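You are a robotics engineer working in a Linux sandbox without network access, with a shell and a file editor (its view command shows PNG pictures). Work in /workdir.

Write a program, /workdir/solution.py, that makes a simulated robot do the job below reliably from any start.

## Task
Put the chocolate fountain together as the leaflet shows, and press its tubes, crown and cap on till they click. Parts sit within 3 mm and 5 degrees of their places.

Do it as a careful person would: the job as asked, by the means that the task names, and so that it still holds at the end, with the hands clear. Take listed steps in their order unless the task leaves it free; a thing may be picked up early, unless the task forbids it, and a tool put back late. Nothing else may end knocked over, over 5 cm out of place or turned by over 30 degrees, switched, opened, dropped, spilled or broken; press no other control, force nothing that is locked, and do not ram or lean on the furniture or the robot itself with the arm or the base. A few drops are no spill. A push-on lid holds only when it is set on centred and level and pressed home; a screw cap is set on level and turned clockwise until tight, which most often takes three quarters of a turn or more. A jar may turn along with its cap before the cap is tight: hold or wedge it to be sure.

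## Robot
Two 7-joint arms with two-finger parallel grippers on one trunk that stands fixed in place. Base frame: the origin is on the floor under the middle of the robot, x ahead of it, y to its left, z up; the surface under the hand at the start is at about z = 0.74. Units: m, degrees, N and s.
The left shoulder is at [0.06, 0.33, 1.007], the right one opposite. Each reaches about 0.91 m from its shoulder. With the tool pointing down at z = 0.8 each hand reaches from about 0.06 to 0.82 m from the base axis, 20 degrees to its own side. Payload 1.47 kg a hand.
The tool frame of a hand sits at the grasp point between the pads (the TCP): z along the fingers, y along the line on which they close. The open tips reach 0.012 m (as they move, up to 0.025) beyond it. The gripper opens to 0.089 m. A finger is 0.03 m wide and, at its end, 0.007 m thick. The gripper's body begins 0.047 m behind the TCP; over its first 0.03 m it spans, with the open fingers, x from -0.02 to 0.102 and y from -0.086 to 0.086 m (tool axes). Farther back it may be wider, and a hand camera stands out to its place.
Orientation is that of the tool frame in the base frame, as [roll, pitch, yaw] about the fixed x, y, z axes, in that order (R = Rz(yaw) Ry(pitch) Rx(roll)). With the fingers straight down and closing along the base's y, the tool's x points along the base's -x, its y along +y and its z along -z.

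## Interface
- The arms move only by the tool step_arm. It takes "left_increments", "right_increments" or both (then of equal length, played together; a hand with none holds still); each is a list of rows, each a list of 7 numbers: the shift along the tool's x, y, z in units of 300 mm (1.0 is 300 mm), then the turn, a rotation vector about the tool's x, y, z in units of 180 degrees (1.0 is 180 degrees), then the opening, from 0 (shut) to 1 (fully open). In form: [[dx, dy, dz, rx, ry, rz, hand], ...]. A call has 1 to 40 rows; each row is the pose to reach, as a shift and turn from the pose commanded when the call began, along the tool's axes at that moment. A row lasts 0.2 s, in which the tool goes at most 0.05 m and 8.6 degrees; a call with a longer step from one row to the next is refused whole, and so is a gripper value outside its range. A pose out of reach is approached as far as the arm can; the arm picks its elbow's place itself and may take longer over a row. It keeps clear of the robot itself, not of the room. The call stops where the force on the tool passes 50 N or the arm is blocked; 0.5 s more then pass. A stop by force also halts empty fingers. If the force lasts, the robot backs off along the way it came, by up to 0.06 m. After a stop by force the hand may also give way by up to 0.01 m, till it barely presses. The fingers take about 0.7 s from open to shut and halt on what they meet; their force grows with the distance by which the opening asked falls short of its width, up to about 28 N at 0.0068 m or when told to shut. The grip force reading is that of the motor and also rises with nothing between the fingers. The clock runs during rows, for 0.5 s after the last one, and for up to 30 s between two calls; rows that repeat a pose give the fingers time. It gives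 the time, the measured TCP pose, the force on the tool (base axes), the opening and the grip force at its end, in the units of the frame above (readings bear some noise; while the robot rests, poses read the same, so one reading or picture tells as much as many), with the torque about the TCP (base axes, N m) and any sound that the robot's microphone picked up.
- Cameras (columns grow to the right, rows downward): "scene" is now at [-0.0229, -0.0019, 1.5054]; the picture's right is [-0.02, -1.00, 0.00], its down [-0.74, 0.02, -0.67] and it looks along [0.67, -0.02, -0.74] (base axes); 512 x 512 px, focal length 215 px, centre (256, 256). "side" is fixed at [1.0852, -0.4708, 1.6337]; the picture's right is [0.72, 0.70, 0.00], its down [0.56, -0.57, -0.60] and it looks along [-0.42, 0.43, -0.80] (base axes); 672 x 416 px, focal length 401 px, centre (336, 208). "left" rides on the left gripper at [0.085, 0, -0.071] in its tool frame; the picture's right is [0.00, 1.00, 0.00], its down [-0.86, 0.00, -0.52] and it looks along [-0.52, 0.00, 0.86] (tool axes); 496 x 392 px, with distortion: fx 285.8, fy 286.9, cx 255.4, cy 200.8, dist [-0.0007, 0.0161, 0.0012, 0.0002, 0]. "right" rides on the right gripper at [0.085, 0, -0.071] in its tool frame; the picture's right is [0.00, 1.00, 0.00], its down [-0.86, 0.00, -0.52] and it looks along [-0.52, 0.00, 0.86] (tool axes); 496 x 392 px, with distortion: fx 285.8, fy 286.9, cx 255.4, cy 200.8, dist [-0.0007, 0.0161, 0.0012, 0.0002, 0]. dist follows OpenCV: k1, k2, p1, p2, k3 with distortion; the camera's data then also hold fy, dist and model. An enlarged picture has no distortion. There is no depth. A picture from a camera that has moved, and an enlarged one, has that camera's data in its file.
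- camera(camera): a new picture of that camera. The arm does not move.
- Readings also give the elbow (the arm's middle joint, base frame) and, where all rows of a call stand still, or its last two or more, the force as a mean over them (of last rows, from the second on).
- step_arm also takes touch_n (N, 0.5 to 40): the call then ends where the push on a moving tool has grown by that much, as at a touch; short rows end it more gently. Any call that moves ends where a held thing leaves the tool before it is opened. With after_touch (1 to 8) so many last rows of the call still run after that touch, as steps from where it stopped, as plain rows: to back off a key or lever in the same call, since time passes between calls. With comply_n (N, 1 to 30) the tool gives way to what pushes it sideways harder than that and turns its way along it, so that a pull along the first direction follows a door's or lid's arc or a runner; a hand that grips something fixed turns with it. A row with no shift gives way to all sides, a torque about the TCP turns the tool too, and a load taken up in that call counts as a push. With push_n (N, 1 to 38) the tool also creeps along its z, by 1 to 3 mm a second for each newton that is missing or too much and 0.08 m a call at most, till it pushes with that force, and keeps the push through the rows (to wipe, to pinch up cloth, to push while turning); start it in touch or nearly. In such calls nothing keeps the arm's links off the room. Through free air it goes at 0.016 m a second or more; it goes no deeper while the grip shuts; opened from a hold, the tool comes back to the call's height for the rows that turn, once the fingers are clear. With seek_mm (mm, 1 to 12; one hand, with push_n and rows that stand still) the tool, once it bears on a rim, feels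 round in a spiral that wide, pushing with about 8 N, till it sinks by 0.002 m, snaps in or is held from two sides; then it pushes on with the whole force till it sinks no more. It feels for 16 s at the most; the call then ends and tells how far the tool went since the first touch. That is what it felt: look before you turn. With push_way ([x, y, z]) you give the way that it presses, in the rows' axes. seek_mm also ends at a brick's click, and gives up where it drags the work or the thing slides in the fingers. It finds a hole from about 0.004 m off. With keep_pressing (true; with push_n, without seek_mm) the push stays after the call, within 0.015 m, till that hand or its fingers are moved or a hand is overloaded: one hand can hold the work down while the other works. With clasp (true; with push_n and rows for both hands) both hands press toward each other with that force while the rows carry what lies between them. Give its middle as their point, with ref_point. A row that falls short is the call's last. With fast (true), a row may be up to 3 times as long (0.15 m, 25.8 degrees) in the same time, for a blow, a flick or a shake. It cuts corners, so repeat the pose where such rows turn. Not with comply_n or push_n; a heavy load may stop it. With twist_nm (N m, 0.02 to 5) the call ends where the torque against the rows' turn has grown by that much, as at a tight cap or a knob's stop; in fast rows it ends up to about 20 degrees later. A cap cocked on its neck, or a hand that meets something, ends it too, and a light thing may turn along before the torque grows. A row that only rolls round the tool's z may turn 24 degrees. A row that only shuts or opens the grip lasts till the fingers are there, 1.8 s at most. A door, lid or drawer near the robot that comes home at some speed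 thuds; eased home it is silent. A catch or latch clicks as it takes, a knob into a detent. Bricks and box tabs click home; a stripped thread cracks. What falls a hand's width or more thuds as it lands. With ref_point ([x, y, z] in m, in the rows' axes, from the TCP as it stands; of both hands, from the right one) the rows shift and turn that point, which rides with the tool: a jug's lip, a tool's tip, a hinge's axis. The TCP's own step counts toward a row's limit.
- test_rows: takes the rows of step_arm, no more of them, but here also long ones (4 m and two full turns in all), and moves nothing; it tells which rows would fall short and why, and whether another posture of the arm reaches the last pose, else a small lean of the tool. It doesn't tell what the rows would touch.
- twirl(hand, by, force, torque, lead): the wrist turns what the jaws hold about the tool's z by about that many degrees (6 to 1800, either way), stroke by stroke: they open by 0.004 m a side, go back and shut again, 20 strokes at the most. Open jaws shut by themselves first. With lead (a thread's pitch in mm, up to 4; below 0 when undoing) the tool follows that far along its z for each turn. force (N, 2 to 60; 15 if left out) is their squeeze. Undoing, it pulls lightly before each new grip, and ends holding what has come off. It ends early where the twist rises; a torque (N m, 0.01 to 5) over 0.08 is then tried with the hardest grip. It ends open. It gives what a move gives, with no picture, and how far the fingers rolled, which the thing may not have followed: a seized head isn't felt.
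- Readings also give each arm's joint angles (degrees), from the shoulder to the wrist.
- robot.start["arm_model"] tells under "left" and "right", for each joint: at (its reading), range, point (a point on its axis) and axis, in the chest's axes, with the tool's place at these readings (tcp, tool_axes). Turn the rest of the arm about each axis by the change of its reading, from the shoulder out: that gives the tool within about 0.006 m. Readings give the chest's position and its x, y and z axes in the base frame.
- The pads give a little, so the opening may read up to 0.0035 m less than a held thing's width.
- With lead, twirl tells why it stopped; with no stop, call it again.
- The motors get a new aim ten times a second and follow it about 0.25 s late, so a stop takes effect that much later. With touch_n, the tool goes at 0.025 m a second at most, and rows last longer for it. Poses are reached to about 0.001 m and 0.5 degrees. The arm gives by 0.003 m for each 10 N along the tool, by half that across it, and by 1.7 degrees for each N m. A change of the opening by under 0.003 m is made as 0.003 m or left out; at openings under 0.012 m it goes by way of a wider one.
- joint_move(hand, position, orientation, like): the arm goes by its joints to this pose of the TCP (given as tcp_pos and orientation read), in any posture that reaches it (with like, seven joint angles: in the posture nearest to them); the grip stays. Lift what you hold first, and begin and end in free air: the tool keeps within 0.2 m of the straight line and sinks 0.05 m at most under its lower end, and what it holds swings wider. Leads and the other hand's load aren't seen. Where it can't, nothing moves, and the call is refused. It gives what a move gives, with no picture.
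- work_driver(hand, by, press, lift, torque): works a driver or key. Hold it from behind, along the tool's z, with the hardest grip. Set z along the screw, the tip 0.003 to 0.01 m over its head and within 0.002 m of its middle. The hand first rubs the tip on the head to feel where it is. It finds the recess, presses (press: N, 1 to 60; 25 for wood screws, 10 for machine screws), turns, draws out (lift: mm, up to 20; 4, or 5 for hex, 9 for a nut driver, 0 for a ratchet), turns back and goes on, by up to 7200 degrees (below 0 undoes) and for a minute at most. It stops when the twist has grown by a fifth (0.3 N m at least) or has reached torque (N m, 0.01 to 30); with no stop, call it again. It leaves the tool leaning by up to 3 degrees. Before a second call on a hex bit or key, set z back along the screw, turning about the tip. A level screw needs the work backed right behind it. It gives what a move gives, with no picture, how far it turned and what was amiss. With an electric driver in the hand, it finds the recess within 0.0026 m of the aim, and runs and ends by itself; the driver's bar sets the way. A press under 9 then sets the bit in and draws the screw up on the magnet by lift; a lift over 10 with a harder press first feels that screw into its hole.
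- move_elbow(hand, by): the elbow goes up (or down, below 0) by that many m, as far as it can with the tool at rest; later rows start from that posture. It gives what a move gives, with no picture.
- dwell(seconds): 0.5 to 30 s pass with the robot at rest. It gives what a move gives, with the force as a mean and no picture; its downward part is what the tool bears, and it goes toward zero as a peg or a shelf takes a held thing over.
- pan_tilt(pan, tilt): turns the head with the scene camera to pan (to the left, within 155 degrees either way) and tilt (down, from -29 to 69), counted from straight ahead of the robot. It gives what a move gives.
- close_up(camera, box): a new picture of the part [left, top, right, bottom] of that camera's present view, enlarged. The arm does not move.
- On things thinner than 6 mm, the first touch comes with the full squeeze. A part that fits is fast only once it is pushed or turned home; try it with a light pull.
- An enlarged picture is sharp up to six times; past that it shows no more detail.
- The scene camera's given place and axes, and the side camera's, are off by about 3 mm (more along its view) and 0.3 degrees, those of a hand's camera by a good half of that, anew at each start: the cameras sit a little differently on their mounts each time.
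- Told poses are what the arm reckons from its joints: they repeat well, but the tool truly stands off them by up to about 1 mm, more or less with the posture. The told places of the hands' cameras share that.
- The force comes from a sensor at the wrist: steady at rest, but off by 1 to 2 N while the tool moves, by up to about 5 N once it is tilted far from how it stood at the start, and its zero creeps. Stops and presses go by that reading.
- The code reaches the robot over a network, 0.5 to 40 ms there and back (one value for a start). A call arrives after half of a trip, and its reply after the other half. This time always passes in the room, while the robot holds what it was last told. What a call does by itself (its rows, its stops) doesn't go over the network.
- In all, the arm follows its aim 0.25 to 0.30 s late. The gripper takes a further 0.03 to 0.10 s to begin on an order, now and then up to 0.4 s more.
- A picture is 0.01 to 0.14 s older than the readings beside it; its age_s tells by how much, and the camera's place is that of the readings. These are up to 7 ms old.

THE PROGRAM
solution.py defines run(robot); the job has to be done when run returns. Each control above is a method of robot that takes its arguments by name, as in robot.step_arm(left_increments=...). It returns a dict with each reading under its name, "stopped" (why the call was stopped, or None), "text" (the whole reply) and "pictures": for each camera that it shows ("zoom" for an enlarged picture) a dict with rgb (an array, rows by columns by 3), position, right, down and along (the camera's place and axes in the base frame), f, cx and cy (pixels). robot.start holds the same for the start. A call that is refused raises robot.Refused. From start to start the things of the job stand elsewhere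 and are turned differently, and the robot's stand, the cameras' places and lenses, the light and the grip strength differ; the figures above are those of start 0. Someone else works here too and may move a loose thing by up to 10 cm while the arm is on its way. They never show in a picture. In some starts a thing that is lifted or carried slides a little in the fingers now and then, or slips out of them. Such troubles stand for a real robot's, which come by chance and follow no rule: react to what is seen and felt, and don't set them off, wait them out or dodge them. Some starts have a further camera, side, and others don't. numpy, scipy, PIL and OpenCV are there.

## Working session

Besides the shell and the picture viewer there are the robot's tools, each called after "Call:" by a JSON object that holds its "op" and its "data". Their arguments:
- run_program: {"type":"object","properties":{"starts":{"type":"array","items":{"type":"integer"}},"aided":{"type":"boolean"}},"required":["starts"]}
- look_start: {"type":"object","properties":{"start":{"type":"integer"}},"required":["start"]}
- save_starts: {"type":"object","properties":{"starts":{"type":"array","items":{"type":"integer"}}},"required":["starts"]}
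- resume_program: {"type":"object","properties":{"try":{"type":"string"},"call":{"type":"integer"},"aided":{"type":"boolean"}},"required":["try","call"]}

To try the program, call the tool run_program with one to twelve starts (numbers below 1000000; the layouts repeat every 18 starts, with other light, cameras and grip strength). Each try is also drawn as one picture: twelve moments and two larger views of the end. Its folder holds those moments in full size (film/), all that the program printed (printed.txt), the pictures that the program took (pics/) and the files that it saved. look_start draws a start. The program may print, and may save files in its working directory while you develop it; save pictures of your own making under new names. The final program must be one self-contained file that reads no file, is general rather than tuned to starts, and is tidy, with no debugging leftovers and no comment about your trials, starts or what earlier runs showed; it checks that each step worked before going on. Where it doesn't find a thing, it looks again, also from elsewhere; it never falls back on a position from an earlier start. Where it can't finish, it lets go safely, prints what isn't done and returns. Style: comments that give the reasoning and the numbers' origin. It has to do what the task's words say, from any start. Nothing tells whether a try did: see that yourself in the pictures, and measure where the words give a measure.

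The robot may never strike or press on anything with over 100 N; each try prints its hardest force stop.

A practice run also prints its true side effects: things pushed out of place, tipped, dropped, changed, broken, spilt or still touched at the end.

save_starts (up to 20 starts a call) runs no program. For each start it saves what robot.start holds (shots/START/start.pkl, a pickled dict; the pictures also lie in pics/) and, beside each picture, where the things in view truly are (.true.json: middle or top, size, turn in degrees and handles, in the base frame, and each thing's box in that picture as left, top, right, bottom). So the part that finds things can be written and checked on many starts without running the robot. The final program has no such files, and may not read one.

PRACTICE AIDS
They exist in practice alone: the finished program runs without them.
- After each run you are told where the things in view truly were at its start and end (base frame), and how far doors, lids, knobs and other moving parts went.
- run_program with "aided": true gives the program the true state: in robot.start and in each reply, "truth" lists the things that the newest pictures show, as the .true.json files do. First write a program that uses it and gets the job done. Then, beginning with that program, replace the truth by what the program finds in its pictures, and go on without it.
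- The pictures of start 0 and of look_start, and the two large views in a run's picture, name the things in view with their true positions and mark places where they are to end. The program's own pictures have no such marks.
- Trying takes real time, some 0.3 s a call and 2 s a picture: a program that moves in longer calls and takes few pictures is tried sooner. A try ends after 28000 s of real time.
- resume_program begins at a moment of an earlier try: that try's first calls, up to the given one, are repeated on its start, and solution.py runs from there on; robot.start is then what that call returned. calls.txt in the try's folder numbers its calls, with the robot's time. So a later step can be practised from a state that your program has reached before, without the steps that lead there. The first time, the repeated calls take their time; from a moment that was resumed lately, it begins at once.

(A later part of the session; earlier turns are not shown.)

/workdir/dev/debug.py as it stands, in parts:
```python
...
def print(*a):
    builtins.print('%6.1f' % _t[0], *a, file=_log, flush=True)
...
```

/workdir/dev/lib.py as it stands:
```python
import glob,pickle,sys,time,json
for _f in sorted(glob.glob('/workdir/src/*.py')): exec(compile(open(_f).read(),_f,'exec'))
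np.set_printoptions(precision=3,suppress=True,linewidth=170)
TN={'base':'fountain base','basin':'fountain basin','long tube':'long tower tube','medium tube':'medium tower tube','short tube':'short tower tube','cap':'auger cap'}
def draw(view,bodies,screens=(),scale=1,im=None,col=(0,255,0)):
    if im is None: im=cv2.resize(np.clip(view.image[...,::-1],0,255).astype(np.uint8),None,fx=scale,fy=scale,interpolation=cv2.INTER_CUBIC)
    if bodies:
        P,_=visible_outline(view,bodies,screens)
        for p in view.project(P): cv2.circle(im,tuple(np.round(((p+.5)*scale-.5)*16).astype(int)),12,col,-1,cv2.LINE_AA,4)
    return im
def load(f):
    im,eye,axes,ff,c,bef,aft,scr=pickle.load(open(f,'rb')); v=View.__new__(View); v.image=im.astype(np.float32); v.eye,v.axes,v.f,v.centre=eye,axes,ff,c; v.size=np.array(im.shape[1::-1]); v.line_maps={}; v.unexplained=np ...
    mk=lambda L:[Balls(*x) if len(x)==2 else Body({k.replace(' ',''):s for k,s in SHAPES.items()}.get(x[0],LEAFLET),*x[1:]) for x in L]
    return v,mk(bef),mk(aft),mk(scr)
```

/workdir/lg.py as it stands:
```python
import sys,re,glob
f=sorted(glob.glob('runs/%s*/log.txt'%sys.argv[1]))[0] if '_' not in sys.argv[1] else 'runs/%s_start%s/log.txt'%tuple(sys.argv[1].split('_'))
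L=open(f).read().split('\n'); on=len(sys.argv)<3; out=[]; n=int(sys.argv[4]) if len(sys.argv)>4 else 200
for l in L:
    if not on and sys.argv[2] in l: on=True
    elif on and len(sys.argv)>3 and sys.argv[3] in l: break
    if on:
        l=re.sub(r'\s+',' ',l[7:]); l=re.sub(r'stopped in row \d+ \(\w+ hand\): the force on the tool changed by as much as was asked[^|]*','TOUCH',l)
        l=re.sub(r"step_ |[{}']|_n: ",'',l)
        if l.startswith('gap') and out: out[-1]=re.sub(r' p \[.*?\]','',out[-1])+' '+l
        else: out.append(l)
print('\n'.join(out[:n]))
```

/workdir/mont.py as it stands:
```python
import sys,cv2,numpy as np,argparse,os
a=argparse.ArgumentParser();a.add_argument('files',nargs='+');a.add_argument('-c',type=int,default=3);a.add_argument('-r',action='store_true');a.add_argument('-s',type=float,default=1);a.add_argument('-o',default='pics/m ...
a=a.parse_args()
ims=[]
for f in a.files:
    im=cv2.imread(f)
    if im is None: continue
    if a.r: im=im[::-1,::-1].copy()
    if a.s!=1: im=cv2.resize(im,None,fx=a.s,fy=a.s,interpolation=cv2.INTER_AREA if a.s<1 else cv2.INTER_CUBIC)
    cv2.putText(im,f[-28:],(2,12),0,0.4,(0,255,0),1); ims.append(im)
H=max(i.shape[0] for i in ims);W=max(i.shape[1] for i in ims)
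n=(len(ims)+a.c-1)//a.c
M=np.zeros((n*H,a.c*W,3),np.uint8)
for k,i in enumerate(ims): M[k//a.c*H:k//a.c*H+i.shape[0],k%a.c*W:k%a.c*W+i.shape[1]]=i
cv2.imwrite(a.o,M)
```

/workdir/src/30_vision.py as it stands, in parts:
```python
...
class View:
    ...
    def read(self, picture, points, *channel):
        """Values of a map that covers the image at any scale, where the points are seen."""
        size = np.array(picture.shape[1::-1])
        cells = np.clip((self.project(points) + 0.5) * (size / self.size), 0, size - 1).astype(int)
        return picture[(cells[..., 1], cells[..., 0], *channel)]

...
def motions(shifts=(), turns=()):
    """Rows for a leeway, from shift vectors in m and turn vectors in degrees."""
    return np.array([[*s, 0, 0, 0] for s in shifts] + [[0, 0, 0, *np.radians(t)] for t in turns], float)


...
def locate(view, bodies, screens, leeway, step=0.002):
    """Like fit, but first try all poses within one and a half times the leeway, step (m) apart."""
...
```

```bash
cd /workdir && cat src/50_plan.py src/10_shapes.py
```

```text
# ---------------------------------------------------------------------------------------------
# Planning: grasps, the arm's stance for each, and the way there
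# ---------------------------------------------------------------------------------------------

PARK = np.array([-30.0, -38, 0, 122, 0, 85])  # the first six joints: the hand is out of the head's view
PLAY = 0.006       # room between each open pad and the part
APPROACH = 0.10    # length of the straight approach along the fingers
LIFT = 0.08        # height of the straight lift off the table
LEAST_GAP = 0.003  # to anything that is not to be touched; the hand cameras measure to about 1 mm

# p, R: the tool at the part. first, last: the postures before and after the straight moves there.
Stance = collections.namedtuple("Stance", "cost p R first last")
Plan = collections.namedtuple("Plan", "cost arm grasp stance")


@functools.cache
def grasps(name):
    """The ways to hold a part across its axis, best first.

    lean is the angle between the fingers and the part's axis. At -45 degrees the hand passes by
    the auger and its camera looks at the joint from the side, so leans near that are preferred.
    """
    found = []
    for index, (radius, stop, end) in enumerate(np.array(BANDS[name]) / 1000):
        side, tip = np.sign(end - stop), np.array([0, 0, fingertip(2 * radius)])
        for lean in np.arange(-105, 105.1, 7.5):
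            R = turn([0, 1, 0], 180 - lean)
            way, aside = R[:, 2], R[:, 0] * (-1 if lean > 0 else 1)
            lowest = min(way @ [x, 0, z] for x in (-0.015, 0.015) for z in (0, -0.038))
            for offset in np.arange(-0.0125, 0.008, 0.0025):
                start = offset * aside + lowest * way
                line = start + np.outer(np.arange(0, abs(end - stop), 0.0005), way)
                # The line of contact counts in full where it lies 4 mm or more inside the pad.
                inside = np.minimum(0.015 - np.abs(line[:, 0]), 0.019 - np.abs(line[:, 2] + 0.019))
                contact = np.clip(inside / 0.004, 0, 1)
                if contact.sum() * 0.0005 > 0.005 and inside.max() > 0.004:
                    held = Body(SHAPES[name], tip + start - side * stop * way, R @ turn([0, 1, 0], 90 - 90 * side))
                    cost = 6 * (1 - contact.mean()) + abs(lean + 45) / 60 + 2 * shortfall(inside.max(), 0.01)
                    found.append(Grasp(cost, held, 2 * radius, index == 0))
    if name == "cap":
        # Held end to end, the cap can be fetched with the hand leaning far over, as from under the basin.
        shape = SHAPES[name]
        for x, end in itertools.product((-0.0105, 0, 0.0105), (-90, 90)):
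            centre = np.array([x, 0, fingertip(shape.height) - 0.0045])
            found.append(Grasp(6, Body.around(shape, centre, turn([1, 0, 0], end)), shape.height, False))
    return sorted(found, key=lambda grasp: grasp.cost)


def presses(name):
    """The ways to set the fingertips on a part, in the form of grasps: flat, or by a corner."""
    width, height = np.array(CLICKING[name]) / 1000
    for lean in (0, -30, -45, -60, 30, 75):
        R = turn([0, 1, 0], 180 - lean)
        corner = np.array([-0.015 * np.sign(lean), 0, fingertip(width)])
        yield Grasp(abs(lean) / 40, Body(SHAPES[name], corner - height * R[:, 2], R), width, False)


def shortfall(value, enough):
    """A cost that rises from 0, where the value is enough, to 1, where it is nil."""
    return np.maximum(1 - value / enough, 0) ** 2


def effort(change):
    """The size of a change of posture; the joints near the hand sweep less room."""
    return norm(change * [1, 1, 0.8, 0.8, 0.5, 0.5, 0.25])


class Room:
    """All that one arm has to keep clear of: bodies, the other arm, table, wall and head pole."""

    def __init__(self, arm, bodies, other_arm, wall):
        self.arm, self.bodies, self.wall = arm, bodies, wall
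        # Only one arm works at a time; the other is parked, with its hand turned any way.
        q = np.r_[PARK, 0]
        (centres,), radii = other_arm.link_balls(q)
        (origins,), (axes,) = other_arm.kinematics.frames(q)
        hand = origins[-1] - np.outer([0.01, 0.08, 0.16, 0.24], axes[-1, :, 2])
        self.others = Balls(np.vstack([centres, hand]), np.r_[radii + 0.01, 0.07, 0.11, 0.07, 0.07])

    def gaps(self, centres, radii):
        """The least gap for each set of balls (n, m, 3)."""
        # The table's height is known better than the places of things: 2 mm less room will do.
        gaps = np.minimum.reduce([centres[..., 2] - TABLE + 0.002, centres[..., 1] - self.wall,
                                  norm(centres[..., :2] - [-0.05, 0]) - 0.08, centres[..., 0] + 0.3])
        low, high = centres.min((0, 1)) - 0.1, centres.max((0, 1)) + 0.1
        for body in self.bodies:
            if norm(np.clip(body.centre, low, high) - body.centre) < body.shape.size:
                gaps = np.minimum(gaps, body.distance(centres))
        for centre, radius in zip(self.others.centres, self.others.radii):
            if norm(np.clip(centre, low, high) - centre) < radius:
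                gaps = np.minimum(gaps, norm(centres - centre) - radius)
        return (gaps - radii).min(-1)

    def own_gaps(self, q):
        """The gap between the hand with its load and its own arm up to the elbow."""
        centres, radii = self.arm.balls(q)
        inner, outer = np.flatnonzero(LINK_BALLS[:, 0] < 4), np.arange(len(LINK_BALLS), len(radii), 3)
        gaps = norm(centres[:, outer, None] - centres[:, None, inner]) - radii[outer, None] - radii[inner]
        return gaps.min((1, 2))

    def posture_gaps(self, q):
        return np.minimum(self.gaps(*self.arm.balls(q)), self.own_gaps(q))

    def poses(self, grasp, body, rise):
        """The tool's free poses round the part's axis, with their costs."""
        R = body.R @ grasp.held.R.T
        if body.lying:
            under, fingers = unit(np.cross(body.axis, np.cross(body.axis, UP))), R[:, 2]
            R = turn(body.axis, np.degrees(np.arctan2(np.cross(fingers, under) @ body.axis, fingers @ under))) @ R
        spins = np.arange(-60, 61, 5) if body.lying else np.arange(0, 360, 10)
        R = turn(body.axis, spins) @ R
        p = body.p - R @ grasp.held.p
        centres, radii = hand_balls(min(grasp.width + 2 * PLAY, FULL_OPENING))
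        gaps = np.full(len(p), (grasp.held.distance(centres) - radii)[PAD_BALLS:].min() + 0.002)
        gaps[norm(p - LINKS[6][2] * R[:, :, 2] - self.arm.kinematics.shoulder) > 0.73] = 0
        for at in [*np.linspace(p, p - APPROACH * R[:, :, 2], 6), *np.linspace(p, p + rise * UP, 4)[1:]]:
            free = gaps > LEAST_GAP
            if free.any():
                balls = at[free, None] + centres @ R[free].transpose(0, 2, 1)
                gaps[free] = np.minimum(gaps[free], self.gaps(balls, radii))
        free = gaps > LEAST_GAP
        return (6 * shortfall(gaps, 0.014) + body.lying * (spins / 35) ** 2)[free], p[free], R[free]

    def strain(self, q):
        """The cost of joints near their ends or turning far, for n moves given as postures (m, n, 7)."""
        margin = np.minimum(q - self.arm.kinematics.low, self.arm.kinematics.high - q).min((0, -1))
        stride = np.ptp(q, axis=0).max(-1)
        return np.where((margin > 4) & (stride < 75), 4 * shortfall(margin, 25) + (stride / 60) ** 2, np.inf)

    def stance(self, grasp, body, near, drop=None, travel=1 / 200):
        """The best way to take a part at body, or to bring it there from drop above and leave it."""
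        kinematics = self.arm.kinematics
        cost, p, R = self.poses(grasp, body, drop or LIFT)
        if not len(p):
            return None
        way = [p - APPROACH * R[:, :, 2], p, p + (drop or LIFT) * UP][::-1 if drop else 1]
        # Sift the postures as if the last joint kept still, then follow the best ones as the robot would.
        q = np.array([kinematics.postures(at, R, np.tile(ROLLS, (len(p), 1))) for at in way])
        cost = cost[:, None] + travel * norm(q[0] - near)
        rough = cost + self.strain(q)
        i, j = np.unravel_index(np.argsort(rough, None)[:min(80, np.isfinite(rough).sum())], rough.shape)
        if not len(i):
            return None
        q = q[:1, i, j]
        for at in way[1:]:
            q = np.concatenate([q, kinematics.follow(q[-1], at[i], R[i])])
        some = q[[0, 2, 5, 7, 10]].reshape(-1, 7)
        room = np.minimum(self.gaps(*self.arm.link_balls(some)), self.own_gaps(some)).reshape(5, -1).min(0)
        cost = np.where(room > 0.02, cost[i, j] + self.strain(q) + 9 * shortfall(room, 0.06), np.inf)
        k = cost.argmin()
        return Stance(cost[k], p[i[k]], R[i[k]], q[0, k], q[-1, k]) if np.isfinite(cost[k]) else None

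    def route(self, goal):
        """Postures that lead to the goal: straight if that is free, else the shortest of a few detours."""
        ends, dice = np.array([self.arm.q, goal]), np.random.default_rng(0)
        end_gaps = self.posture_gaps(ends)

        def free(a, b):
            # The arm strays from the planned line, so it keeps its distance except near the two ends.
            q = np.linspace(a, b, int(effort(b - a) / 2) + 2)
            allowed = (end_gaps - 0.003 + 0.001 * effort(q[:, None] - ends)).min(1)
            return (self.posture_gaps(q) >= np.minimum(allowed, distance)).all()

        for distance in (0.04, 0.02):
            if free(*ends):
                return ends
            paths = [self.detour(ends, free, dice) for _ in range(6)]
            if any(paths):
                return min(filter(None, paths), key=lambda path: (effort(np.diff(path, axis=0)) + 10).sum())
        raise Setback("there is no free way for the arm")

    def detour(self, ends, free, dice):
        """Grow a tree of free moves from each end, ever wider round the straight line, till they meet."""
        kinematics, trees = self.arm.kinematics, [[[end]] for end in ends]
        for attempt in range(400):
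            q = ends[0] + dice.random() * (ends[1] - ends[0]) + dice.normal(0, 10 + attempt / 8, 7)
            q = np.clip(q, kinematics.low + 6, kinematics.high - 6)
            mine, theirs = trees[attempt % 2], trees[1 - attempt % 2]
            branch = min(mine, key=lambda path: effort(path[-1] - q))
            q = branch[-1] + (q - branch[-1]) * min(1, 40 / effort(q - branch[-1]))
            if free(branch[-1], q):
                mine.append(branch + [q])
                other = min(theirs, key=lambda path: effort(path[-1] - q))
                if free(q, other[-1]):
                    path = (mine[-1] + other[::-1])[::1 - 2 * (attempt % 2)]
                    kept = [0]
                    while kept[-1] < len(path) - 1:
                        kept.append(next(k for k in range(len(path) - 1, 0, -1)
                                         if k == kept[-1] + 1 or free(path[kept[-1]], path[k])))
                    return [path[k] for k in kept]
        return None


def best_plan(rooms, choices, body, target=None, rise=LIFT):
    """The cheapest way for any of the arms to take a part at body and, if given, to leave it at target.

    Where there is none, the plan has no arm and an infinite cost.
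    """
    best = Plan(np.inf, None, None, None)
    for grasp, room in itertools.product(choices, rooms):
        if grasp.cost + 1 < best.cost:
            take = room.stance(grasp, body, room.arm.q)
            if take and grasp.cost + take.cost < best.cost:
                leave = room.stance(grasp, target, take.last, rise) if target else take._replace(cost=0)
                if leave and grasp.cost + take.cost + leave.cost < best.cost:
                    best = Plan(grasp.cost + take.cost + leave.cost, room.arm, grasp, take)
    return best


# ---------------------------------------------------------------------------------------------
# Shapes: each can tell its visible edges, what it hides, and how far away a point is
# ---------------------------------------------------------------------------------------------

def revolve(rz, phi):
    """Points or directions given as (radius, height), swung to the bearings phi (radians)."""
    return np.stack([rz[:, 0] * np.cos(phi), rz[:, 0] * np.sin(phi), rz[:, 1]], -1)


class Round:
    """A solid of revolution about z, from its counter-clockwise (radius, height) profile in mm.

    tilts are the angles between its axis and the vertical at which it can rest on a table.
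    bulge is the profile of further room that it takes without showing a steady outline there.
    """

    CELL, BORDER = 0.0005, 0.13

    def __init__(self, profile, tilts=(0, 180), bulge=None):
        self.rz = np.array(profile, float) / 1000
        self.step = np.roll(self.rz, -1, 0) - self.rz
        self.normal = unit(self.step[:, ::-1] * [1, -1])
        self.radius, self.height = self.rz.max(0)
        self.middle, self.size = UP * self.height / 2, np.hypot(self.radius, self.height / 2)
        self.tilts = tilts
        # Edge samples: round the circle of each corner, and along each face for its silhouette.
        spacing = np.sqrt(self.radius * self.size) / 9
        counts = (2 * np.pi * np.sqrt(self.rz[:, 0] * self.radius) / spacing).astype(int)
        self.corner = np.repeat(np.arange(len(counts)), counts)
        self.bearing = 2 * np.pi * np.concatenate([fractions(n) for n in counts])
        counts = (norm(self.step) / spacing * (self.step[:, 1] != 0) * (self.rz[:, 0] > 0)).astype(int)
        self.face = np.repeat(np.arange(len(counts)), counts)
        self.along = np.concatenate([fractions(n) for n in counts])[:, None]
        # Distances to the profile are looked up in a table.
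        extent = np.array([self.radius + self.BORDER, self.height + 2 * self.BORDER])
        outside = np.ones((extent[::-1] / self.CELL).astype(int), np.uint8)
        for polygon in (profile, bulge or profile):
            cells = (np.array(polygon) / 1000 + [0, self.BORDER]) / self.CELL
            cv2.fillPoly(outside, [np.round(cells).astype(np.int32)], 0)
        self.table = cv2.distanceTransform(outside, cv2.DIST_L2, cv2.DIST_MASK_PRECISE) * self.CELL

    def rests(self, step=10, tilts=None):
        """The ways to rest on a table, step degrees apart, each as the rotation and the height of the middle."""
        for tilt in tilts or self.tilts:
            c, s = np.cos(np.radians(tilt)), np.sin(np.radians(tilt))
            height = np.max(self.rz[:, 0] * s - (self.rz[:, 1] - self.height / 2) * c)
            for yaw in range(0, 360, step if tilt % 180 else 360):
                yield turn(UP, yaw) @ turn([0, 1, 0], tilt), height

    def distance(self, points):
        cells = np.stack([points[..., 2] + self.BORDER, np.hypot(points[..., 0], points[..., 1])], -1) / self.CELL
        cells = np.clip(cells + 0.5, 0, np.array(self.table.shape) - 1).astype(int)
        return self.table[cells[..., 0], cells[..., 1]]

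    def hides(self, points, eye):
        """Whether the sight lines to the points cross one of the cones that make up the surface."""
        d = eye - points
        nr, nz = self.normal.T
        k0, k1 = nr * self.rz[:, 0] + nz * (self.rz[:, 1] - points[:, 2:]), -nz * d[:, 2:]
        dd, pd, pp = ((a[:, :2] * b[:, :2]).sum(1, keepdims=True) for a, b in ((d, d), (points, d), (points, points)))
        a, b, c = nr ** 2 * dd - k1 ** 2, nr ** 2 * pd - k0 * k1, nr ** 2 * pp - k0 ** 2
        hit = np.zeros(len(points), bool)
        with np.errstate(invalid="ignore", divide="ignore"):
            root = np.sqrt(np.where(nr == 0, 0, b * b - a * c))
            for t in ((-b - root) / a, (-b + root) / a):
                r = np.sqrt(pp + 2 * pd * t + dd * t * t) - self.rz[:, 0]
                z = points[:, 2:] + t * d[:, 2:] - self.rz[:, 1]
                s = (r * self.step[:, 0] + z * self.step[:, 1]) / (self.step ** 2).sum(1)
                hit |= ((t > 0) & (t < 1) & (s >= 0) & (s <= 1) & (np.abs(r * nr + z * nz) < 1e-5)).any(1)
        return hit

    def outline(self, eye):
        """Points on the creases and silhouettes that the eye sees, and the edge's way at each."""
        i, phi = self.corner, self.bearing
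        points, tangents = revolve(self.rz[i], phi), heading(np.degrees(phi) + 90)
        before, after = revolve(self.normal[i - 1], phi), revolve(self.normal[i], phi)
        # Corners flatter than 30 degrees are shaded smoothly and show only as a silhouette.
        keep = (dot(before, after) < 0.866) | (dot(before, eye - points) * dot(after, eye - points) < 0)
        found = [(points[keep], tangents[keep], unit(before + after)[keep])]
        (r, z), (nr, nz) = self.rz[self.face].T, self.normal[self.face].T
        cosine = (r - nz * (eye[2] - z) / nr) / max(np.hypot(eye[0], eye[1]), 1e-9)
        keep = np.abs(cosine) < 1
        i = self.face[keep]
        for side in (1, -1):
            phi = np.arctan2(eye[1], eye[0]) + side * np.arccos(cosine[keep])
            found.append([revolve(rz, phi) for rz in
                          (self.rz[i] + self.along[keep] * self.step[i], unit(self.step[i]), self.normal[i])])
        points, tangents, normals = (np.concatenate(column) for column in zip(*found))
        seen = ~self.hides(points + 5e-5 * normals, eye)
        return points[seen], tangents[seen]


class Block:
    """A convex solid, from its corners in mm. yaws are the headings at which it is looked for."""

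    def __init__(self, corners, yaws=()):
        corners = np.array(corners, float) / 1000
        self.planes = np.unique(ConvexHull(corners).equations.round(9), axis=0)
        self.middle = (corners.min(0) + corners.max(0)) / 2
        self.size, self.height, self.yaws = norm(corners - self.middle).max(), corners[:, 2].max(), yaws
        touches = np.abs(self.heights(corners)) < 1e-6
        edges = []
        for i, j in itertools.combinations(range(len(corners)), 2):
            if (touches[i] & touches[j]).sum() == 2:
                way = corners[j] - corners[i]
                edges += [(corners[i] + s * way, unit(way), touches[i] & touches[j])
                          for s in fractions(int(14 * norm(way) / self.size))]
        self.points, self.tangents, self.faces = (np.array(column) for column in zip(*edges))

    def heights(self, points):
        return points @ self.planes[:, :3].T + self.planes[:, 3]

    def rests(self):
        return [(turn(UP, yaw), self.middle[2]) for yaw in self.yaws]

    def distance(self, points):
        return self.heights(points).max(-1)

    def hides(self, points, eye):
        near, far = self.heights(points) + 1e-4, self.heights(eye)
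        with np.errstate(invalid="ignore", divide="ignore"):
            t = near / (near - far)
        return np.where(far < near, t, 0).max(1, initial=0) < np.where(far > near, t, 1).min(1, initial=1)

    def outline(self, eye):
        seen = (self.faces & (self.heights(eye) > 0)).any(1)
        return self.points[seen], self.tangents[seen]


class Body:
    """A shape at a pose. For a part, p is the middle of its underside and R's last column its axis."""

    def __init__(self, shape, p, R):
        self.shape, self.p, self.R = shape, p, R
        self.axis, self.centre, self.lying = R[:, 2], p + R @ shape.middle, abs(R[2, 2]) < 0.9

    @classmethod
    def around(cls, shape, centre, R):
        return cls(shape, centre - R @ shape.middle, R)

    def moved(self, shift, rotation=np.eye(3), pivot=None):
        pivot = self.centre if pivot is None else pivot
        return Body(self.shape, pivot + shift + rotation @ (self.p - pivot), rotation @ self.R)

    def out_of(self, p, R):
        """This body, given in the frame (p, R), in the base frame."""
        return Body(self.shape, p + R @ self.p, R @ self.R)

    def into(self, p, R):
        return Body(self.shape, (self.p - p) @ R, R.T @ self.R)

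    def local(self, points):
        return (points - self.p) @ self.R

    def distance(self, points):
        return self.shape.distance(self.local(points))

    def hides(self, points, eye):
        return self.shape.hides(self.local(points), self.local(eye))

    def outline(self, eye):
        points, tangents = self.shape.outline(self.local(eye))
        return self.p + points @ self.R.T, tangents @ self.R.T


class Balls:
    """An arm as a heap of balls."""

    def __init__(self, centres, radii):
        self.centres, self.radii = centres, radii

    def hides(self, points, eye):
        rays, offsets = points - eye, self.centres - eye
        along = unit(rays) @ offsets.T
        return ((along > 0.03) & (along < norm(rays)[:, None]) & (norm(offsets) > self.radii + 0.02)
                & (dot(offsets, offsets) - along ** 2 < self.radii ** 2)).any(1)
```

```bash
cd /workdir && for s in 0 1 2 3 4 5; do echo "--- $s"; grep -n -B4 'SETBACK' runs/018_start$s/log.txt | grep -v '^--' | grep -E 'SETBACK|measure|see_|stopped' | cut -c1-190 | head -24; done
```

```text
--- 0
--- 1
149- 278.6   v40 measure largetier share 0.32 n 153 shift [0.2 -0.2 0.0] turn 0.1
152: 280.8 !! SETBACK in pick the large tier isn't where it was
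177- 324.5   v43 measure largetier share 0.35 n 153 shift [1.7 1.3 0.0] turn 0.1
180: 326.7 !! SETBACK in pick the large tier isn't where it was
205- 369.5   v46 measure largetier share 0.39 n 153 shift [4.7 2.2 0.0] turn 0.1
208: 371.7 !! SETBACK in pick the large tier isn't where it was
233- 412.4   v49 measure largetier share 0.39 n 153 shift [3.7 1.9 0.0] turn 0.1
236: 414.4 !! SETBACK in pick the large tier isn't where it was
261- 454.3   v52 measure largetier share 0.38 n 154 shift [5.2 2.6 0.0] turn 0.1
264: 456.3 !! SETBACK in pick the large tier isn't where it was
289- 498.9   v55 measure largetier share 0.39 n 153 shift [-0.7 -0.3 0.0] turn 0.2
292: 501.3 !! SETBACK in pick the large tier isn't where it was
--- 2
143- 282.3 #129 step_ l [-63.5 0.1 -48.7]  p [435.7 -55.7 857.5] F [0.0 0.3 -0.5] w 0.0  stopped in row 6 (left hand): the held thing left the tool; the commanded pose is now the measured on
144: 282.3 !! SETBACK in pick the large tier has slipped out of the hand
333- 601.5   v89 measure smalltier share 0.30 n 166 shift [0.8 0.2 0.0] turn 0.1
336: 603.6 !! SETBACK in pick the small tier isn't where it was
356- 633.5   v92 measure smalltier share 0.33 n 166 shift [0.8 0.3 -0.0] turn 0.2
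359: 635.7 !! SETBACK in pick the small tier isn't where it was
379- 665.7   v95 measure smalltier share 0.35 n 166 shift [1.6 0.9 0.0] turn 0.2
382: 667.7 !! SETBACK in pick the small tier isn't where it was
402- 697.1   v98 measure smalltier share 0.32 n 166 shift [0.4 -0.3 0.0] turn 0.2
405: 699.4 !! SETBACK in pick the small tier isn't where it was
425- 728.5   v101 measure smalltier share 0.35 n 166 shift [0.4 0.0 0.0] turn 0.2
428: 730.5 !! SETBACK in pick the small tier isn't where it was
448- 760.8   v104 measure smalltier share 0.35 n 166 shift [0.7 -0.2 0.0] turn 0.2
451: 763.0 !! SETBACK in pick the small tier isn't where it was
--- 3
91- 177.2   v29 see_on_fountain auger share 0.43 n 142 shift [0.3 -0.5 3.5] turn 1.7
92- 177.2   v30 see_on_fountain auger share 0.40 n 140 shift [6.8 4.6 0.0] turn 6.8
93: 177.2 !! SETBACK in put the auger doesn't sit in its place
413: 664.2 !! SETBACK in pick there is no way to take hold of the cap
--- 4
63- 160.1   v19 measure auger share 0.34 n 108 shift [2.4 -0.8 -0.0] turn 0.0
66: 162.4 !! SETBACK in pick the auger isn't where it was
92- 207.9   v22 measure auger share 0.39 n 108 shift [1.7 -1.2 0.0] turn 0.0
95: 210.2 !! SETBACK in pick the auger isn't where it was
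145- 271.6   v34 see_on_fountain auger share 0.34 n 133 shift [0.1 -0.1 -1.7] turn 0.2
146- 271.6   v35 see_on_fountain auger share 0.35 n 144 shift [8.9 9.8 -6.6] turn 11.4
147: 271.6 !! SETBACK in put the auger doesn't sit in its place
174- 305.2   v39 measure longtube share 0.08 n 179 shift [-14.7 -12.7 0.0] turn 17.6
177: 307.2 !! SETBACK in pick the long tube isn't where it was
228- 389.5 #184 step_ l [8.0 0.1 0.7] {'touch_n': 5} p [580.7 68.9 926.1] F [-0.5 -1.3 2.0] w 48.9  stopped in row 1 (left hand): the force on the tool changed by as much as was asked; the c
229- 401.5 #185 step_ l [0.0 0.0 0.0] {'push_n': 8, 'seek_mm': 4} p [582.0 69.5 900.6] F [-1.0 -0.5 2.0] w 48.3  the left tool went since the first touch: [0.0011, 0.0008, -0.0249] | stopped
230- 401.5   v56 see_load longtube share 0.00 n 0 shift [0.0 0.0 0.0] turn 0.0
231- 401.5   v57 see_load longtube share 0.00 n 0 shift [0.0 0.0 0.0] turn 0.0
232: 401.5 !! SETBACK in put the long tube isn't seen in the hand
--- 5
35- 103.0   v9 see_load basin share 0.78 n 157 shift [-0.5 0.2 0.6] turn 0.3
38- 106.8 #41 joint l dq 1  p [549.8 60.0 925.4] F [0.4 -0.2 -0.6] w 0.0 [12 19 20 100 -8 61 -116] stopped (left hand): the held thing left the tool; the commanded pose is now the measured o
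39: 106.8 !! SETBACK in put the arm was stopped on its way
381- 689.1   v91 measure smalltier share 0.39 n 166 shift [0.3 -0.6 0.0] turn 0.1
384: 691.2 !! SETBACK in pick the small tier isn't where it was
438- 771.2   v106 measure crown share 0.30 n 140 shift [-0.5 -1.7 0.0] turn 0.1
441: 773.4 !! SETBACK in pick the crown isn't where it was
459- 805.7   v110 measure crown share 0.37 n 139 shift [0.8 -0.9 0.0] turn 0.2
462: 807.6 !! SETBACK in pick the crown isn't where it was
```

```bash
cd /workdir && python3 lg.py 018_1 'pick large' 'look_around' 30 | cut -c1-170; ls runs/018_start1/v03[89]* runs/018_start1/v040* runs/018_start2/v08[89]*;  python3 mont.py -c 3 -s 0.55 runs/018_start1/v039*.jpg runs/018_start1/v040*.jpg runs/018_start2/v088*.jpg runs/018_start2/v089*.jpg runs/018_start4/v019*.jpg runs/018_start4/v039*.jpg runs/018_start5/v091*.jpg runs/018_start5/v105*.jpg runs/018_start5/v106*.jpg
```

```text
== pick large tier
#125 joint r dq 0 p [337.8 -116.8 907.6] F [0.8 0.0 -0.4] w 62.1 [49 2 4 126 -23 81 -82] 
#126 joint r dq 0 p [410.8 -309.5 1031.0] F [0.8 0.2 0.4] w 62.1 [10 -18 1 124 -11 83 -75] 
#127 joint r dq 0 p [332.5 -487.3 1155.0] F [0.3 0.3 0.0] w 62.1 [-30 -38 0 122 0 85 -68] 
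#128 l [0.0 0.0 0.0] p [332.7 487.9 1155.2] F [0.3 0.3 0.2] w 71.7 
#129 joint l dq 1 p [485.2 413.2 1173.6] F [0.0 -0.1 0.4] w 71.7 [-8 -18 5 106 -15 79 -115] 
#130 joint l dq 5 p [606.4 209.0 1167.0] F [-0.2 -0.5 -0.1] w 71.7 [10 2 14 91 -31 72 -96] 
#131 joint l dq 0 p [601.5 -78.8 1129.7] F [0.2 -0.2 -0.4] w 71.7 [37 22 14 76 -46 65 -78] 
#132 joint l dq 1 p [453.1 -226.0 863.0] F [-0.1 -0.6 0.4] w 71.7 [65 48 4 72 -52 69 -68] 
 v39 measure largetier share 0.93 n 176 shift [0.4 2.0 0.0] turn 0.1
#134 joint l dq 1 p [453.4 -225.2 862.4] F [0.0 -0.2 0.1] w 71.7 [65 48 4 73 -53 69 -68] 
#135 l [-0.5 0.1 60.1] touch_n: 5 p [493.6 -210.4 819.8] F [-0.2 -0.5 0.5] w 71.7 
 v40 measure largetier share 0.32 n 153 shift [0.2 -0.2 0.0] turn 0.1
#137 l [0.0 0.0 0.0] p [493.7 -210.3 820.3] F [0.0 -0.3 0.2] w 71.7 
#138 l [-0.2 -0.1 -60.0] p [453.8 -224.8 862.8] F [0.2 -0.3 0.3] w 71.7 
!! SETBACK in pick the large tier isnt where it was
runs/018_start1/v038.pkl
runs/018_start1/v038_see_on_fountain_longtube.jpg
runs/018_start1/v039.pkl
runs/018_start1/v039_measure_largetier.jpg
runs/018_start1/v040.pkl
runs/018_start1/v040_measure_largetier.jpg
runs/018_start2/v088.pkl
runs/018_start2/v088_measure_smalltier.jpg
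runs/018_start2/v089.pkl
runs/018_start2/v089_measure_smalltier.jpg
```

View /workdir/pics/m.png

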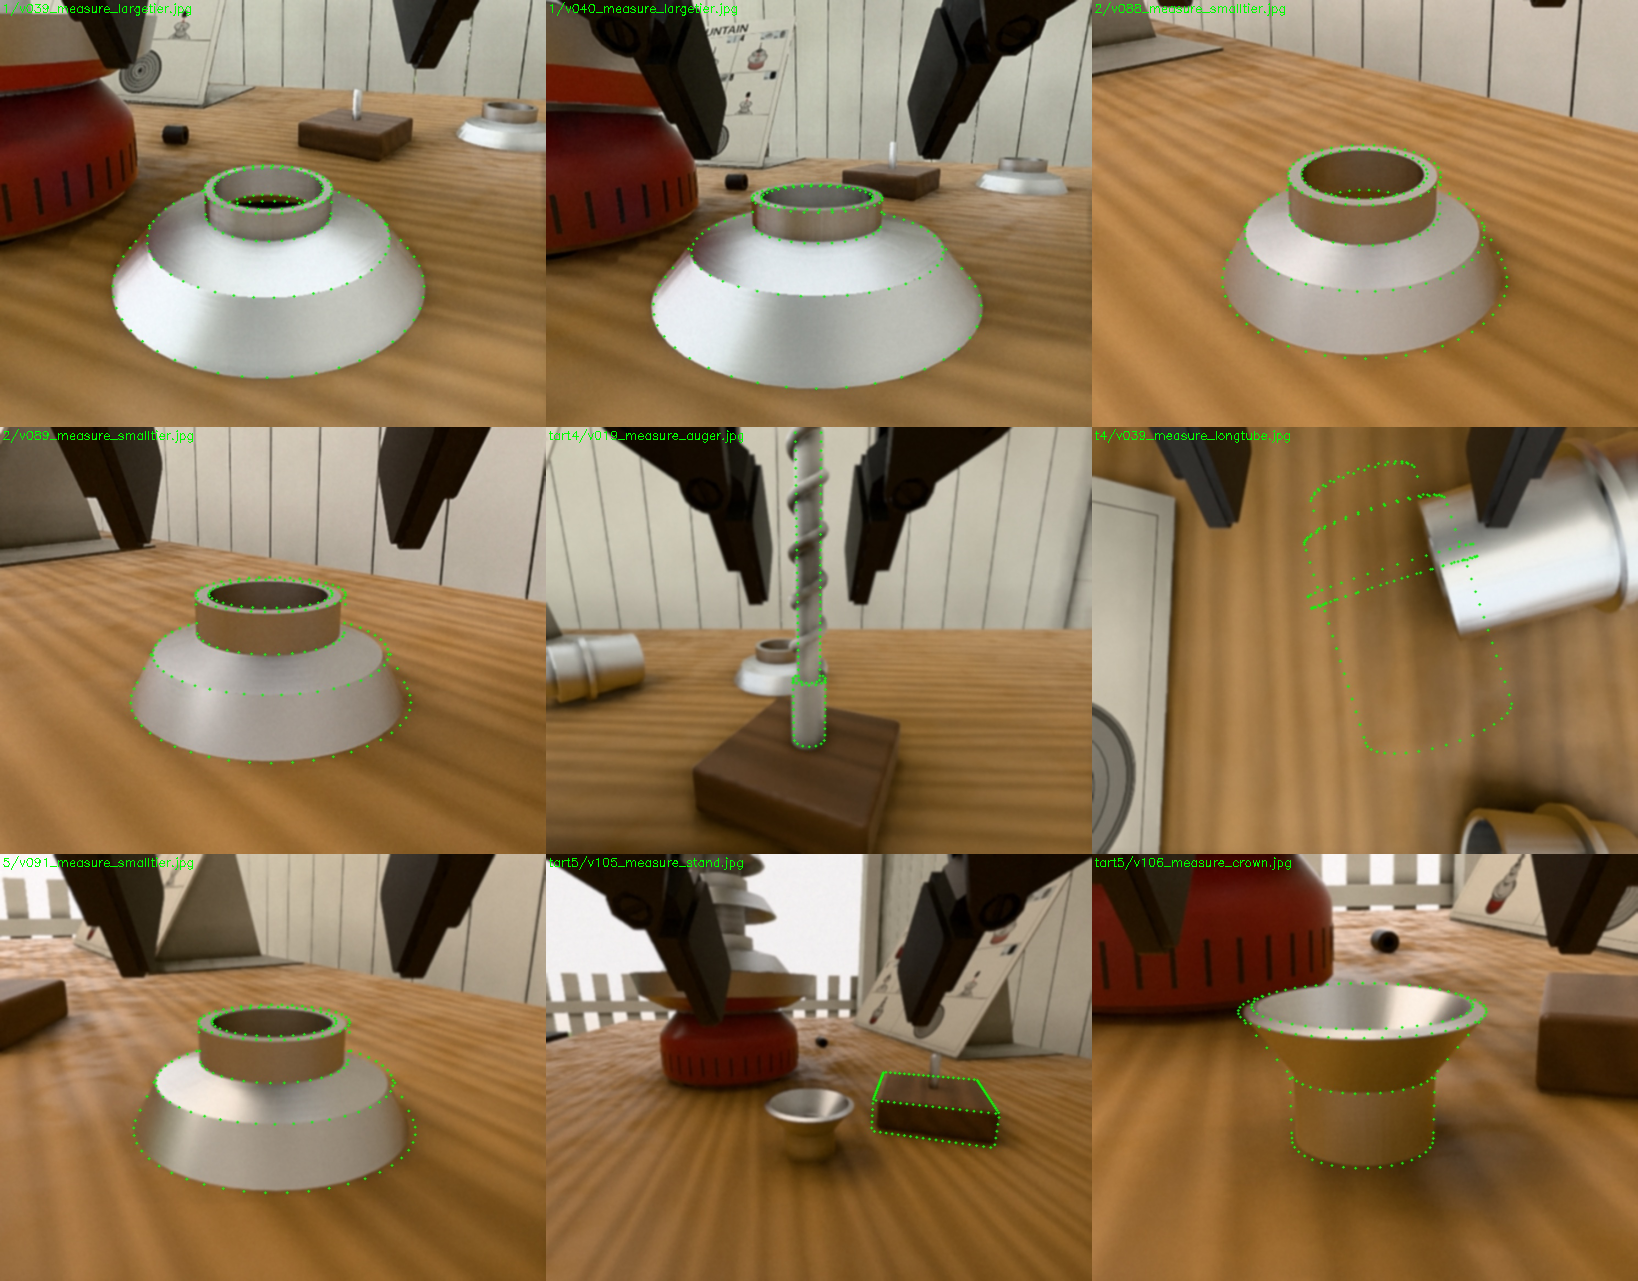

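```bash
cd /workdir && cat > /tmp/a.py <<'E'
exec(open('/workdir/dev/lib.py').read())
for f in ['018_start1/v039','018_start1/v040','018_start2/v088','018_start2/v089','018_start4/v019','018_start5/v091','018_start5/v106']:
    v,b,a,s=load('runs/'+f+'.pkl')
    for z in (0.001,0.003):
        (r,),sh=locate(v,b,s,motions(np.diag([.01,.01,z]),0.3*np.eye(3)))
        print(f,z,round(sh,2),(r.p-b[0].p)*1000)
import collections
S=collections.defaultdict(set)
for f in glob.glob('shots/*/pics/*scene.true.json')+glob.glob('shots/*/*scene.true.json'):
    d=json.load(open(f))
    for t in (d if isinstance(d,list) else d['things']):
        if 'tier' in t['name'] or 'crown' in t['name']: S[t['name']].add(tuple(t['size']))
print(dict(S))
E
python3 /tmp/a.py
```

```text
018_start1/v039 0.001 0.93 [-0.339  1.643  0.56 ]
018_start1/v039 0.003 0.93 [-0.346  1.64   0.565]
018_start1/v040 0.001 0.89 [-0.808 -0.471  1.091]
018_start1/v040 0.003 0.89 [-0.807 -0.47   1.097]
018_start2/v088 0.001 0.93 [ 0.291 -0.984 -2.081]
018_start2/v088 0.003 0.93 [ 0.319 -0.955 -2.103]
018_start2/v089 0.001 0.93 [ 2.565  3.367 -1.465]
018_start2/v089 0.003 0.93 [ 2.576  3.384 -1.473]
018_start4/v019 0.001 0.56 [-3.335 -0.41   2.351]
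018_start4/v019 0.003 0.57 [-4.297 -0.395  2.936]
018_start5/v091 0.001 0.94 [ 1.095  2.536 -1.275]
018_start5/v091 0.003 0.94 [ 1.103  2.547 -1.283]
018_start5/v106 0.001 0.85 [ 0.669  1.707 -1.025]
018_start5/v106 0.003 0.85 [ 0.674  1.724 -1.031]
{'large tier': {(0.144, 0.144, 0.038)}, 'medium tier': {(0.116, 0.116, 0.035)}, 'small tier': {(0.09, 0.09, 0.032)}, 'crown': {(0.056, 0.056, 0.033)}}
```

```bash
cd /workdir && sed -n '112,147p;205,262p' runs/018_start4/log.txt | sed -E 's/the force on the tool changed by as much as was asked[^|]*/TOUCH/; s/ +/ /g' | cut -c1-260
```

```text
 221.0 v23 survey; missing []
 221.0 == pick auger
 227.1 #97 step_ l [0.0 0.0 0.0] p [332.6 487.2 1155.5] F [-0.1 -0.2 -0.7] w 29.7 
 235.4 #98 joint l dq 0 p [525.0 431.0 1124.4] F [-0.2 -0.2 -0.3] w 29.7 [-2 -11 -4 108 -14 71 -97] 
 237.5 #99 joint l dq 0 p [671.8 205.3 1041.1] F [-0.3 -0.1 -0.4] w 29.7 [27 15 -9 94 -30 56 -94] 
 238.8 #100 joint l dq 1 p [627.7 -134.8 907.5] F [-0.7 -0.1 -0.1] w 29.7 [56 42 -12 79 -45 43 -91] 
 238.8 v24 measure auger share 0.49 n 142 shift [-0.8 -3.3 0.0] turn 0.0
 240.5 #102 joint l dq 1 p [626.9 -138.5 907.9] F [-0.1 -0.1 -0.4] w 29.7 [56 43 -12 78 -45 43 -92] 
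 243.4 #103 step_ l [-0.3 0.1 60.1] {'touch_n': 5} p [669.3 -131.0 865.7] F [-0.1 0.1 -0.8] w 29.7 
 243.4 v25 measure auger share 0.49 n 111 shift [2.5 3.1 0.0] turn 0.1
 245.2 #105 step_ l [-1.8 2.8 29.9] {'touch_n': 5} p [690.9 -123.8 845.8] F [-0.1 -0.2 -0.4] w 29.7 
 246.3 #106 step_ l [0.2 -0.5 11.9] {'touch_n': 5} p [699.4 -122.5 838.1] F [0.0 0.1 -0.1] w 29.7 
 247.6 #107 step_ l [0.0 0.0 0.0] p [699.5 -122.4 836.7] F [0.1 -0.1 -0.5] w 17.7 
 249.7 #108 step_ l [-56.5 0.2 -56.7] p [699.0 -123.5 917.7] F [-0.2 -0.1 -0.8] w 17.7 
 249.7 v26 see_load auger share 0.56 n 84 shift [-2.8 -0.1 2.6] turn 0.2
 249.7 v27 see_load auger share 0.56 n 84 shift [0.7 0.4 2.2] turn 1.9
 249.7 == put auger
 260.9 #110 joint l dq 1 p [664.6 -69.9 1111.8] F [0.1 -0.1 -1.0] w 17.7 [55 37 -14 62 -48 67 -80] 
 262.4 #111 joint l dq 1 p [576.4 30.4 959.0] F [-0.1 -0.2 -1.0] w 17.7 [50 27 -6 90 -44 73 -68] 
 262.4 v28 see_load auger share 0.57 n 84 shift [0.5 0.0 -0.4] turn 0.1
 262.4 v29 see_load auger share 0.60 n 84 shift [1.8 1.5 -0.6] turn 1.1
 262.4 v30 fountain_error base share 0.76 n 318 shift [-0.3 0.1 1.1] turn 0.0
 263.6 #114 step_ l [3.6 -0.2 1.2] p [575.7 28.7 956.2] F [-0.3 0.0 -1.2] w 17.7 
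 264.3 #115 step_ l [1.1 0.3 1.2] {'touch_n': 5} p [575.9 28.7 953.7] F [-0.1 -0.2 -1.1] w 17.7 
 264.3 v31 see_load auger share 0.57 n 84 shift [-0.1 0.3 0.2] turn 0.0
 264.3 v32 see_load auger share 0.57 n 84 shift [0.1 0.5 0.2] turn 0.2
 264.3 v33 fountain_error base share 0.67 n 157 shift [-0.3 0.3 2.1] turn 0.0
 265.6 #118 step_ l [5.4 0.5 4.9] {'touch_n': 5} p [574.9 28.5 946.9] F [-0.2 -0.5 -1.4] w 17.7 
 266.5 #119 step_ l [5.7 -0.0 6.3] {'touch_n': 5} p [575.3 29.3 938.4] F [-0.2 0.0 -1.2] w 17.7 
 268.7 #120 step_ l [27.4 -0.3 26.3] {'touch_n': 5} p [575.6 28.7 906.5] F [-0.4 0.0 -0.5] w 17.7 stopped in row 1 (left hand): TOUCH
 268.7 == let_go
 269.9 #121 step_ l [0.0 0.0 0.0] p [575.6 28.7 906.5] F [-0.2 0.1 -0.6] w 30.0 
 271.6 #122 step_ l [0.0 0.0 -100.0] p [529.3 -25.9 976.3] F [-0.2 0.1 -0.7] w 30.0 
 271.6 v34 see_on_fountain auger share 0.34 n 133 shift [0.1 -0.1 -1.7] turn 0.2
 271.6 v35 see_on_fountain auger share 0.35 n 144 shift [8.9 9.8 -6.6] turn 11.4
 271.6 !! SETBACK in put the auger doesn't sit in its place
 349.8 #167 step_ l [0.0 0.0 0.0] p [637.2 203.5 787.8] F [-0.1 0.0 -0.5] w 49.2 
 351.7 #168 step_ l [-5.9 14.0 -78.5] p [638.0 203.1 867.7] F [-0.3 -0.1 -1.6] w 49.2 
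 351.7 v44 see_load longtube share 0.79 n 207 shift [-0.4 -0.2 0.3] turn 0.3
 351.7 v45 see_load longtube share 0.79 n 207 shift [-0.4 -0.2 0.3] turn 0.3
 351.7 == put long tube
 362.0 #170 joint l dq 2 p [664.3 264.0 921.8] F [0.0 -0.4 -1.6] w 49.2 [-40 39 46 89 8 62 42] 
 363.9 #171 joint l dq 2 p [687.9 357.0 1017.8] F [-0.3 -0.3 -1.2] w 49.2 [-58 43 56 84 26 67 57] 
 365.2 #172 joint l dq 2 p [579.1 68.4 1146.5] F [0.1 -0.3 -1.1] w 49.2 [-53 48 79 98 48 65 75] 
 365.2 v46 see_load longtube share 0.73 n 207 shift [-0.0 -0.1 -0.1] turn 0.2
 365.2 v47 see_load longtube share 0.74 n 207 shift [-0.0 -0.1 -0.1] turn 0.2
 365.2 v48 fountain_error base share 0.75 n 369 shift [0.1 0.1 1.3] turn 0.0
 367.1 #175 step_ l [3.8 0.4 -2.7] p [581.0 73.1 1142.8] F [-0.1 -0.5 -1.3] w 49.2 
 375.5 #176 step_ l [212.1 -0.6 2.2] {'touch_n': 5} p [579.9 71.6 958.5] F [-0.6 0.0 0.7] w 49.2 stopped in row 6 (left hand): TOUCH
 382.2 #177 step_ l [0.0 0.0 0.0] {'push_n': 8, 'seek_mm': 4} p [578.6 70.9 932.2] F [0.3 -1.0 1.5] w 49.2 the left tool went since the first touch: [-0.0012, -0.0008, -0.0245] | stopped in row 4 (left hand): it sank and bears again, or is held from two sides;
 382.2 v49 see_load longtube share 0.22 n 192 shift [-0.7 -2.6 0.8] turn 0.6
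 382.2 v50 see_load longtube share 0.78 n 188 shift [-0.3 -3.0 -0.1] turn 8.1
 382.2 v51 see_load longtube share 0.73 n 188 shift [-0.1 -0.0 -0.0] turn 0.1
 382.2 v52 see_load longtube share 0.73 n 188 shift [-0.1 0.0 -0.0] turn 0.1
 382.2 v53 fountain_error base share 0.15 n 119 shift [-8.5 -13.3 -1.3] turn 0.0
 383.9 #181 step_ l [7.0 2.2 1.6] {'touch_n': 5} p [579.4 70.7 932.2] F [-0.5 -1.1 2.0] w 48.9 stopped in row 1 (left hand): TOUCH
 388.3 #182 step_ l [0.0 0.0 0.0] {'push_n': 8, 'seek_mm': 4} p [580.4 68.7 925.9] F [-0.7 -1.1 1.2] w 48.9 the left tool went since the first touch: [0.0009, -0.0021, -0.0058] | stopped in row 4 (left hand): it sank and bears again, or is held from two sides;
 388.3 v54 see_load longtube share 0.51 n 190 shift [0.0 -0.2 -1.1] turn 0.5
 388.3 v55 see_load longtube share 0.79 n 145 shift [-0.1 -0.9 -0.3] turn 2.4
 389.5 #184 step_ l [8.0 0.1 0.7] {'touch_n': 5} p [580.7 68.9 926.1] F [-0.5 -1.3 2.0] w 48.9 stopped in row 1 (left hand): TOUCH
 401.5 #185 step_ l [0.0 0.0 0.0] {'push_n': 8, 'seek_mm': 4} p [582.0 69.5 900.6] F [-1.0 -0.5 2.0] w 48.3 the left tool went since the first touch: [0.0011, 0.0008, -0.0249] | stopped in row 4 (left hand): it sank and bears again, or is held from two sides; 
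 401.5 v56 see_load longtube share 0.00 n 0 shift [0.0 0.0 0.0] turn 0.0
 401.5 v57 see_load longtube share 0.00 n 0 shift [0.0 0.0 0.0] turn 0.0
 401.5 !! SETBACK in put the long tube isn't seen in the hand
 403.0 #187 step_ l [0.0 0.0 0.0] p [581.9 69.6 900.6] F [-0.1 -0.6 2.2] w 48.3 
 407.7 #188 step_ l [-246.3 -0.9 -32.0] p [581.4 69.4 1149.0] F [0.0 -0.3 -1.3] w 48.3 
 407.7 == put_back
 407.7 == set_down
 419.5 #189 joint l dq 3 p [341.5 -77.0 1009.0] F [0.0 -0.6 -1.2] w 48.3 [-29 38 83 106 6 71 85] 
 421.0 #190 joint l dq 3 p [266.3 -76.1 867.4] F [0.0 -0.1 -1.2] w 48.3 [-4 20 74 125 -33 56 90] 
 421.0 v58 see_load longtube share 0.70 n 166 shift [-0.9 0.4 0.6] turn 1.3
 421.0 v59 see_load longtube share 0.79 n 202 shift [-0.8 0.4 0.6] turn 1.5
 425.4 #192 step_ l [-7.6 7.2 85.6] {'touch_n': 3} p [267.5 -76.1 786.5] F [0.2 0.6 0.4] w 48.3 stopped in row 3 (left hand): TOUCH
 425.4 == let_go
 426.5 #193 step_ l [0.0 0.0 0.0] p [267.5 -76.1 786.5] F [-0.2 0.2 -0.6] w 60.0 
 428.2 #194 step_ l [-0.0 0.0 -100.0] p [259.1 -84.6 885.8] F [-0.2 -0.1 -0.5] w 60.0 
 428.2 == look_around
 435.6 #195 joint l dq 1 p [461.0 243.4 989.6] F [-0.2 0.0 -0.6] w 60.0 [-16 -10 36 123 -14 71 87] 
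 437.1 #196 joint l dq 0 p [331.1 488.4 1155.2] F [-0.3 -0.1 -0.3] w 60.0 [-30 -38 -0 122 -0 85 87] 
 437.1 v0 fountain_error base share 0.77 n 369 shift [-0.6 0.1 1.3] turn 0.0
 437.1 v0 survey largetier share 0.92 n 206 shift [-0.0 0.1 0.5] turn 0.0
 437.1 v0 survey mediumtier share 0.92 n 200 shift [0.0 0.1 0.2] turn 0.0
 437.1 v0 survey smalltier share 0.91 n 192 shift [0.1 0.1 -0.0] turn 0.1
 437.1 v0 survey stand share 0.57 n 129 shift [0.0 0.1 -0.5] turn 0.3
 437.1 v0 survey longtube share 0.74 n 271 shift [1.2 -0.8 0.3] turn 1.3
 437.1 v0 survey mediumtube share 0.63 n 159 shift [-0.0 0.2 0.0] turn 0.1
 437.1 v0 survey shorttube share 0.73 n 274 shift [1.9 1.1 0.0] turn 0.1
 437.1 v0 survey crown share 0.81 n 221 shift [0.0 0.1 0.0] turn 0.0
 437.1 v0 survey cap share 0.49 n 122 shift [-0.0 -0.1 -0.2] turn 0.0
 437.1 v60 survey; missing []
 437.1 == pick long tube
 444.7 #205 step_ l [0.0 0.0 0.0] p [332.9 487.5 1155.4] F [-0.3 -0.2 -0.6] w 62.7 
 452.9 #206 joint l dq 1 p [435.3 351.7 1038.1] F [-0.4 -0.2 -0.6] w 62.7 [-18 -18 26 124 -18 78 97] 
 454.2 #207 joint l dq 6 p [419.1 129.6 922.6] F [-0.5 -0.2 -0.9] w 62.7 [-2 2 48 126 -36 71 106] 
```

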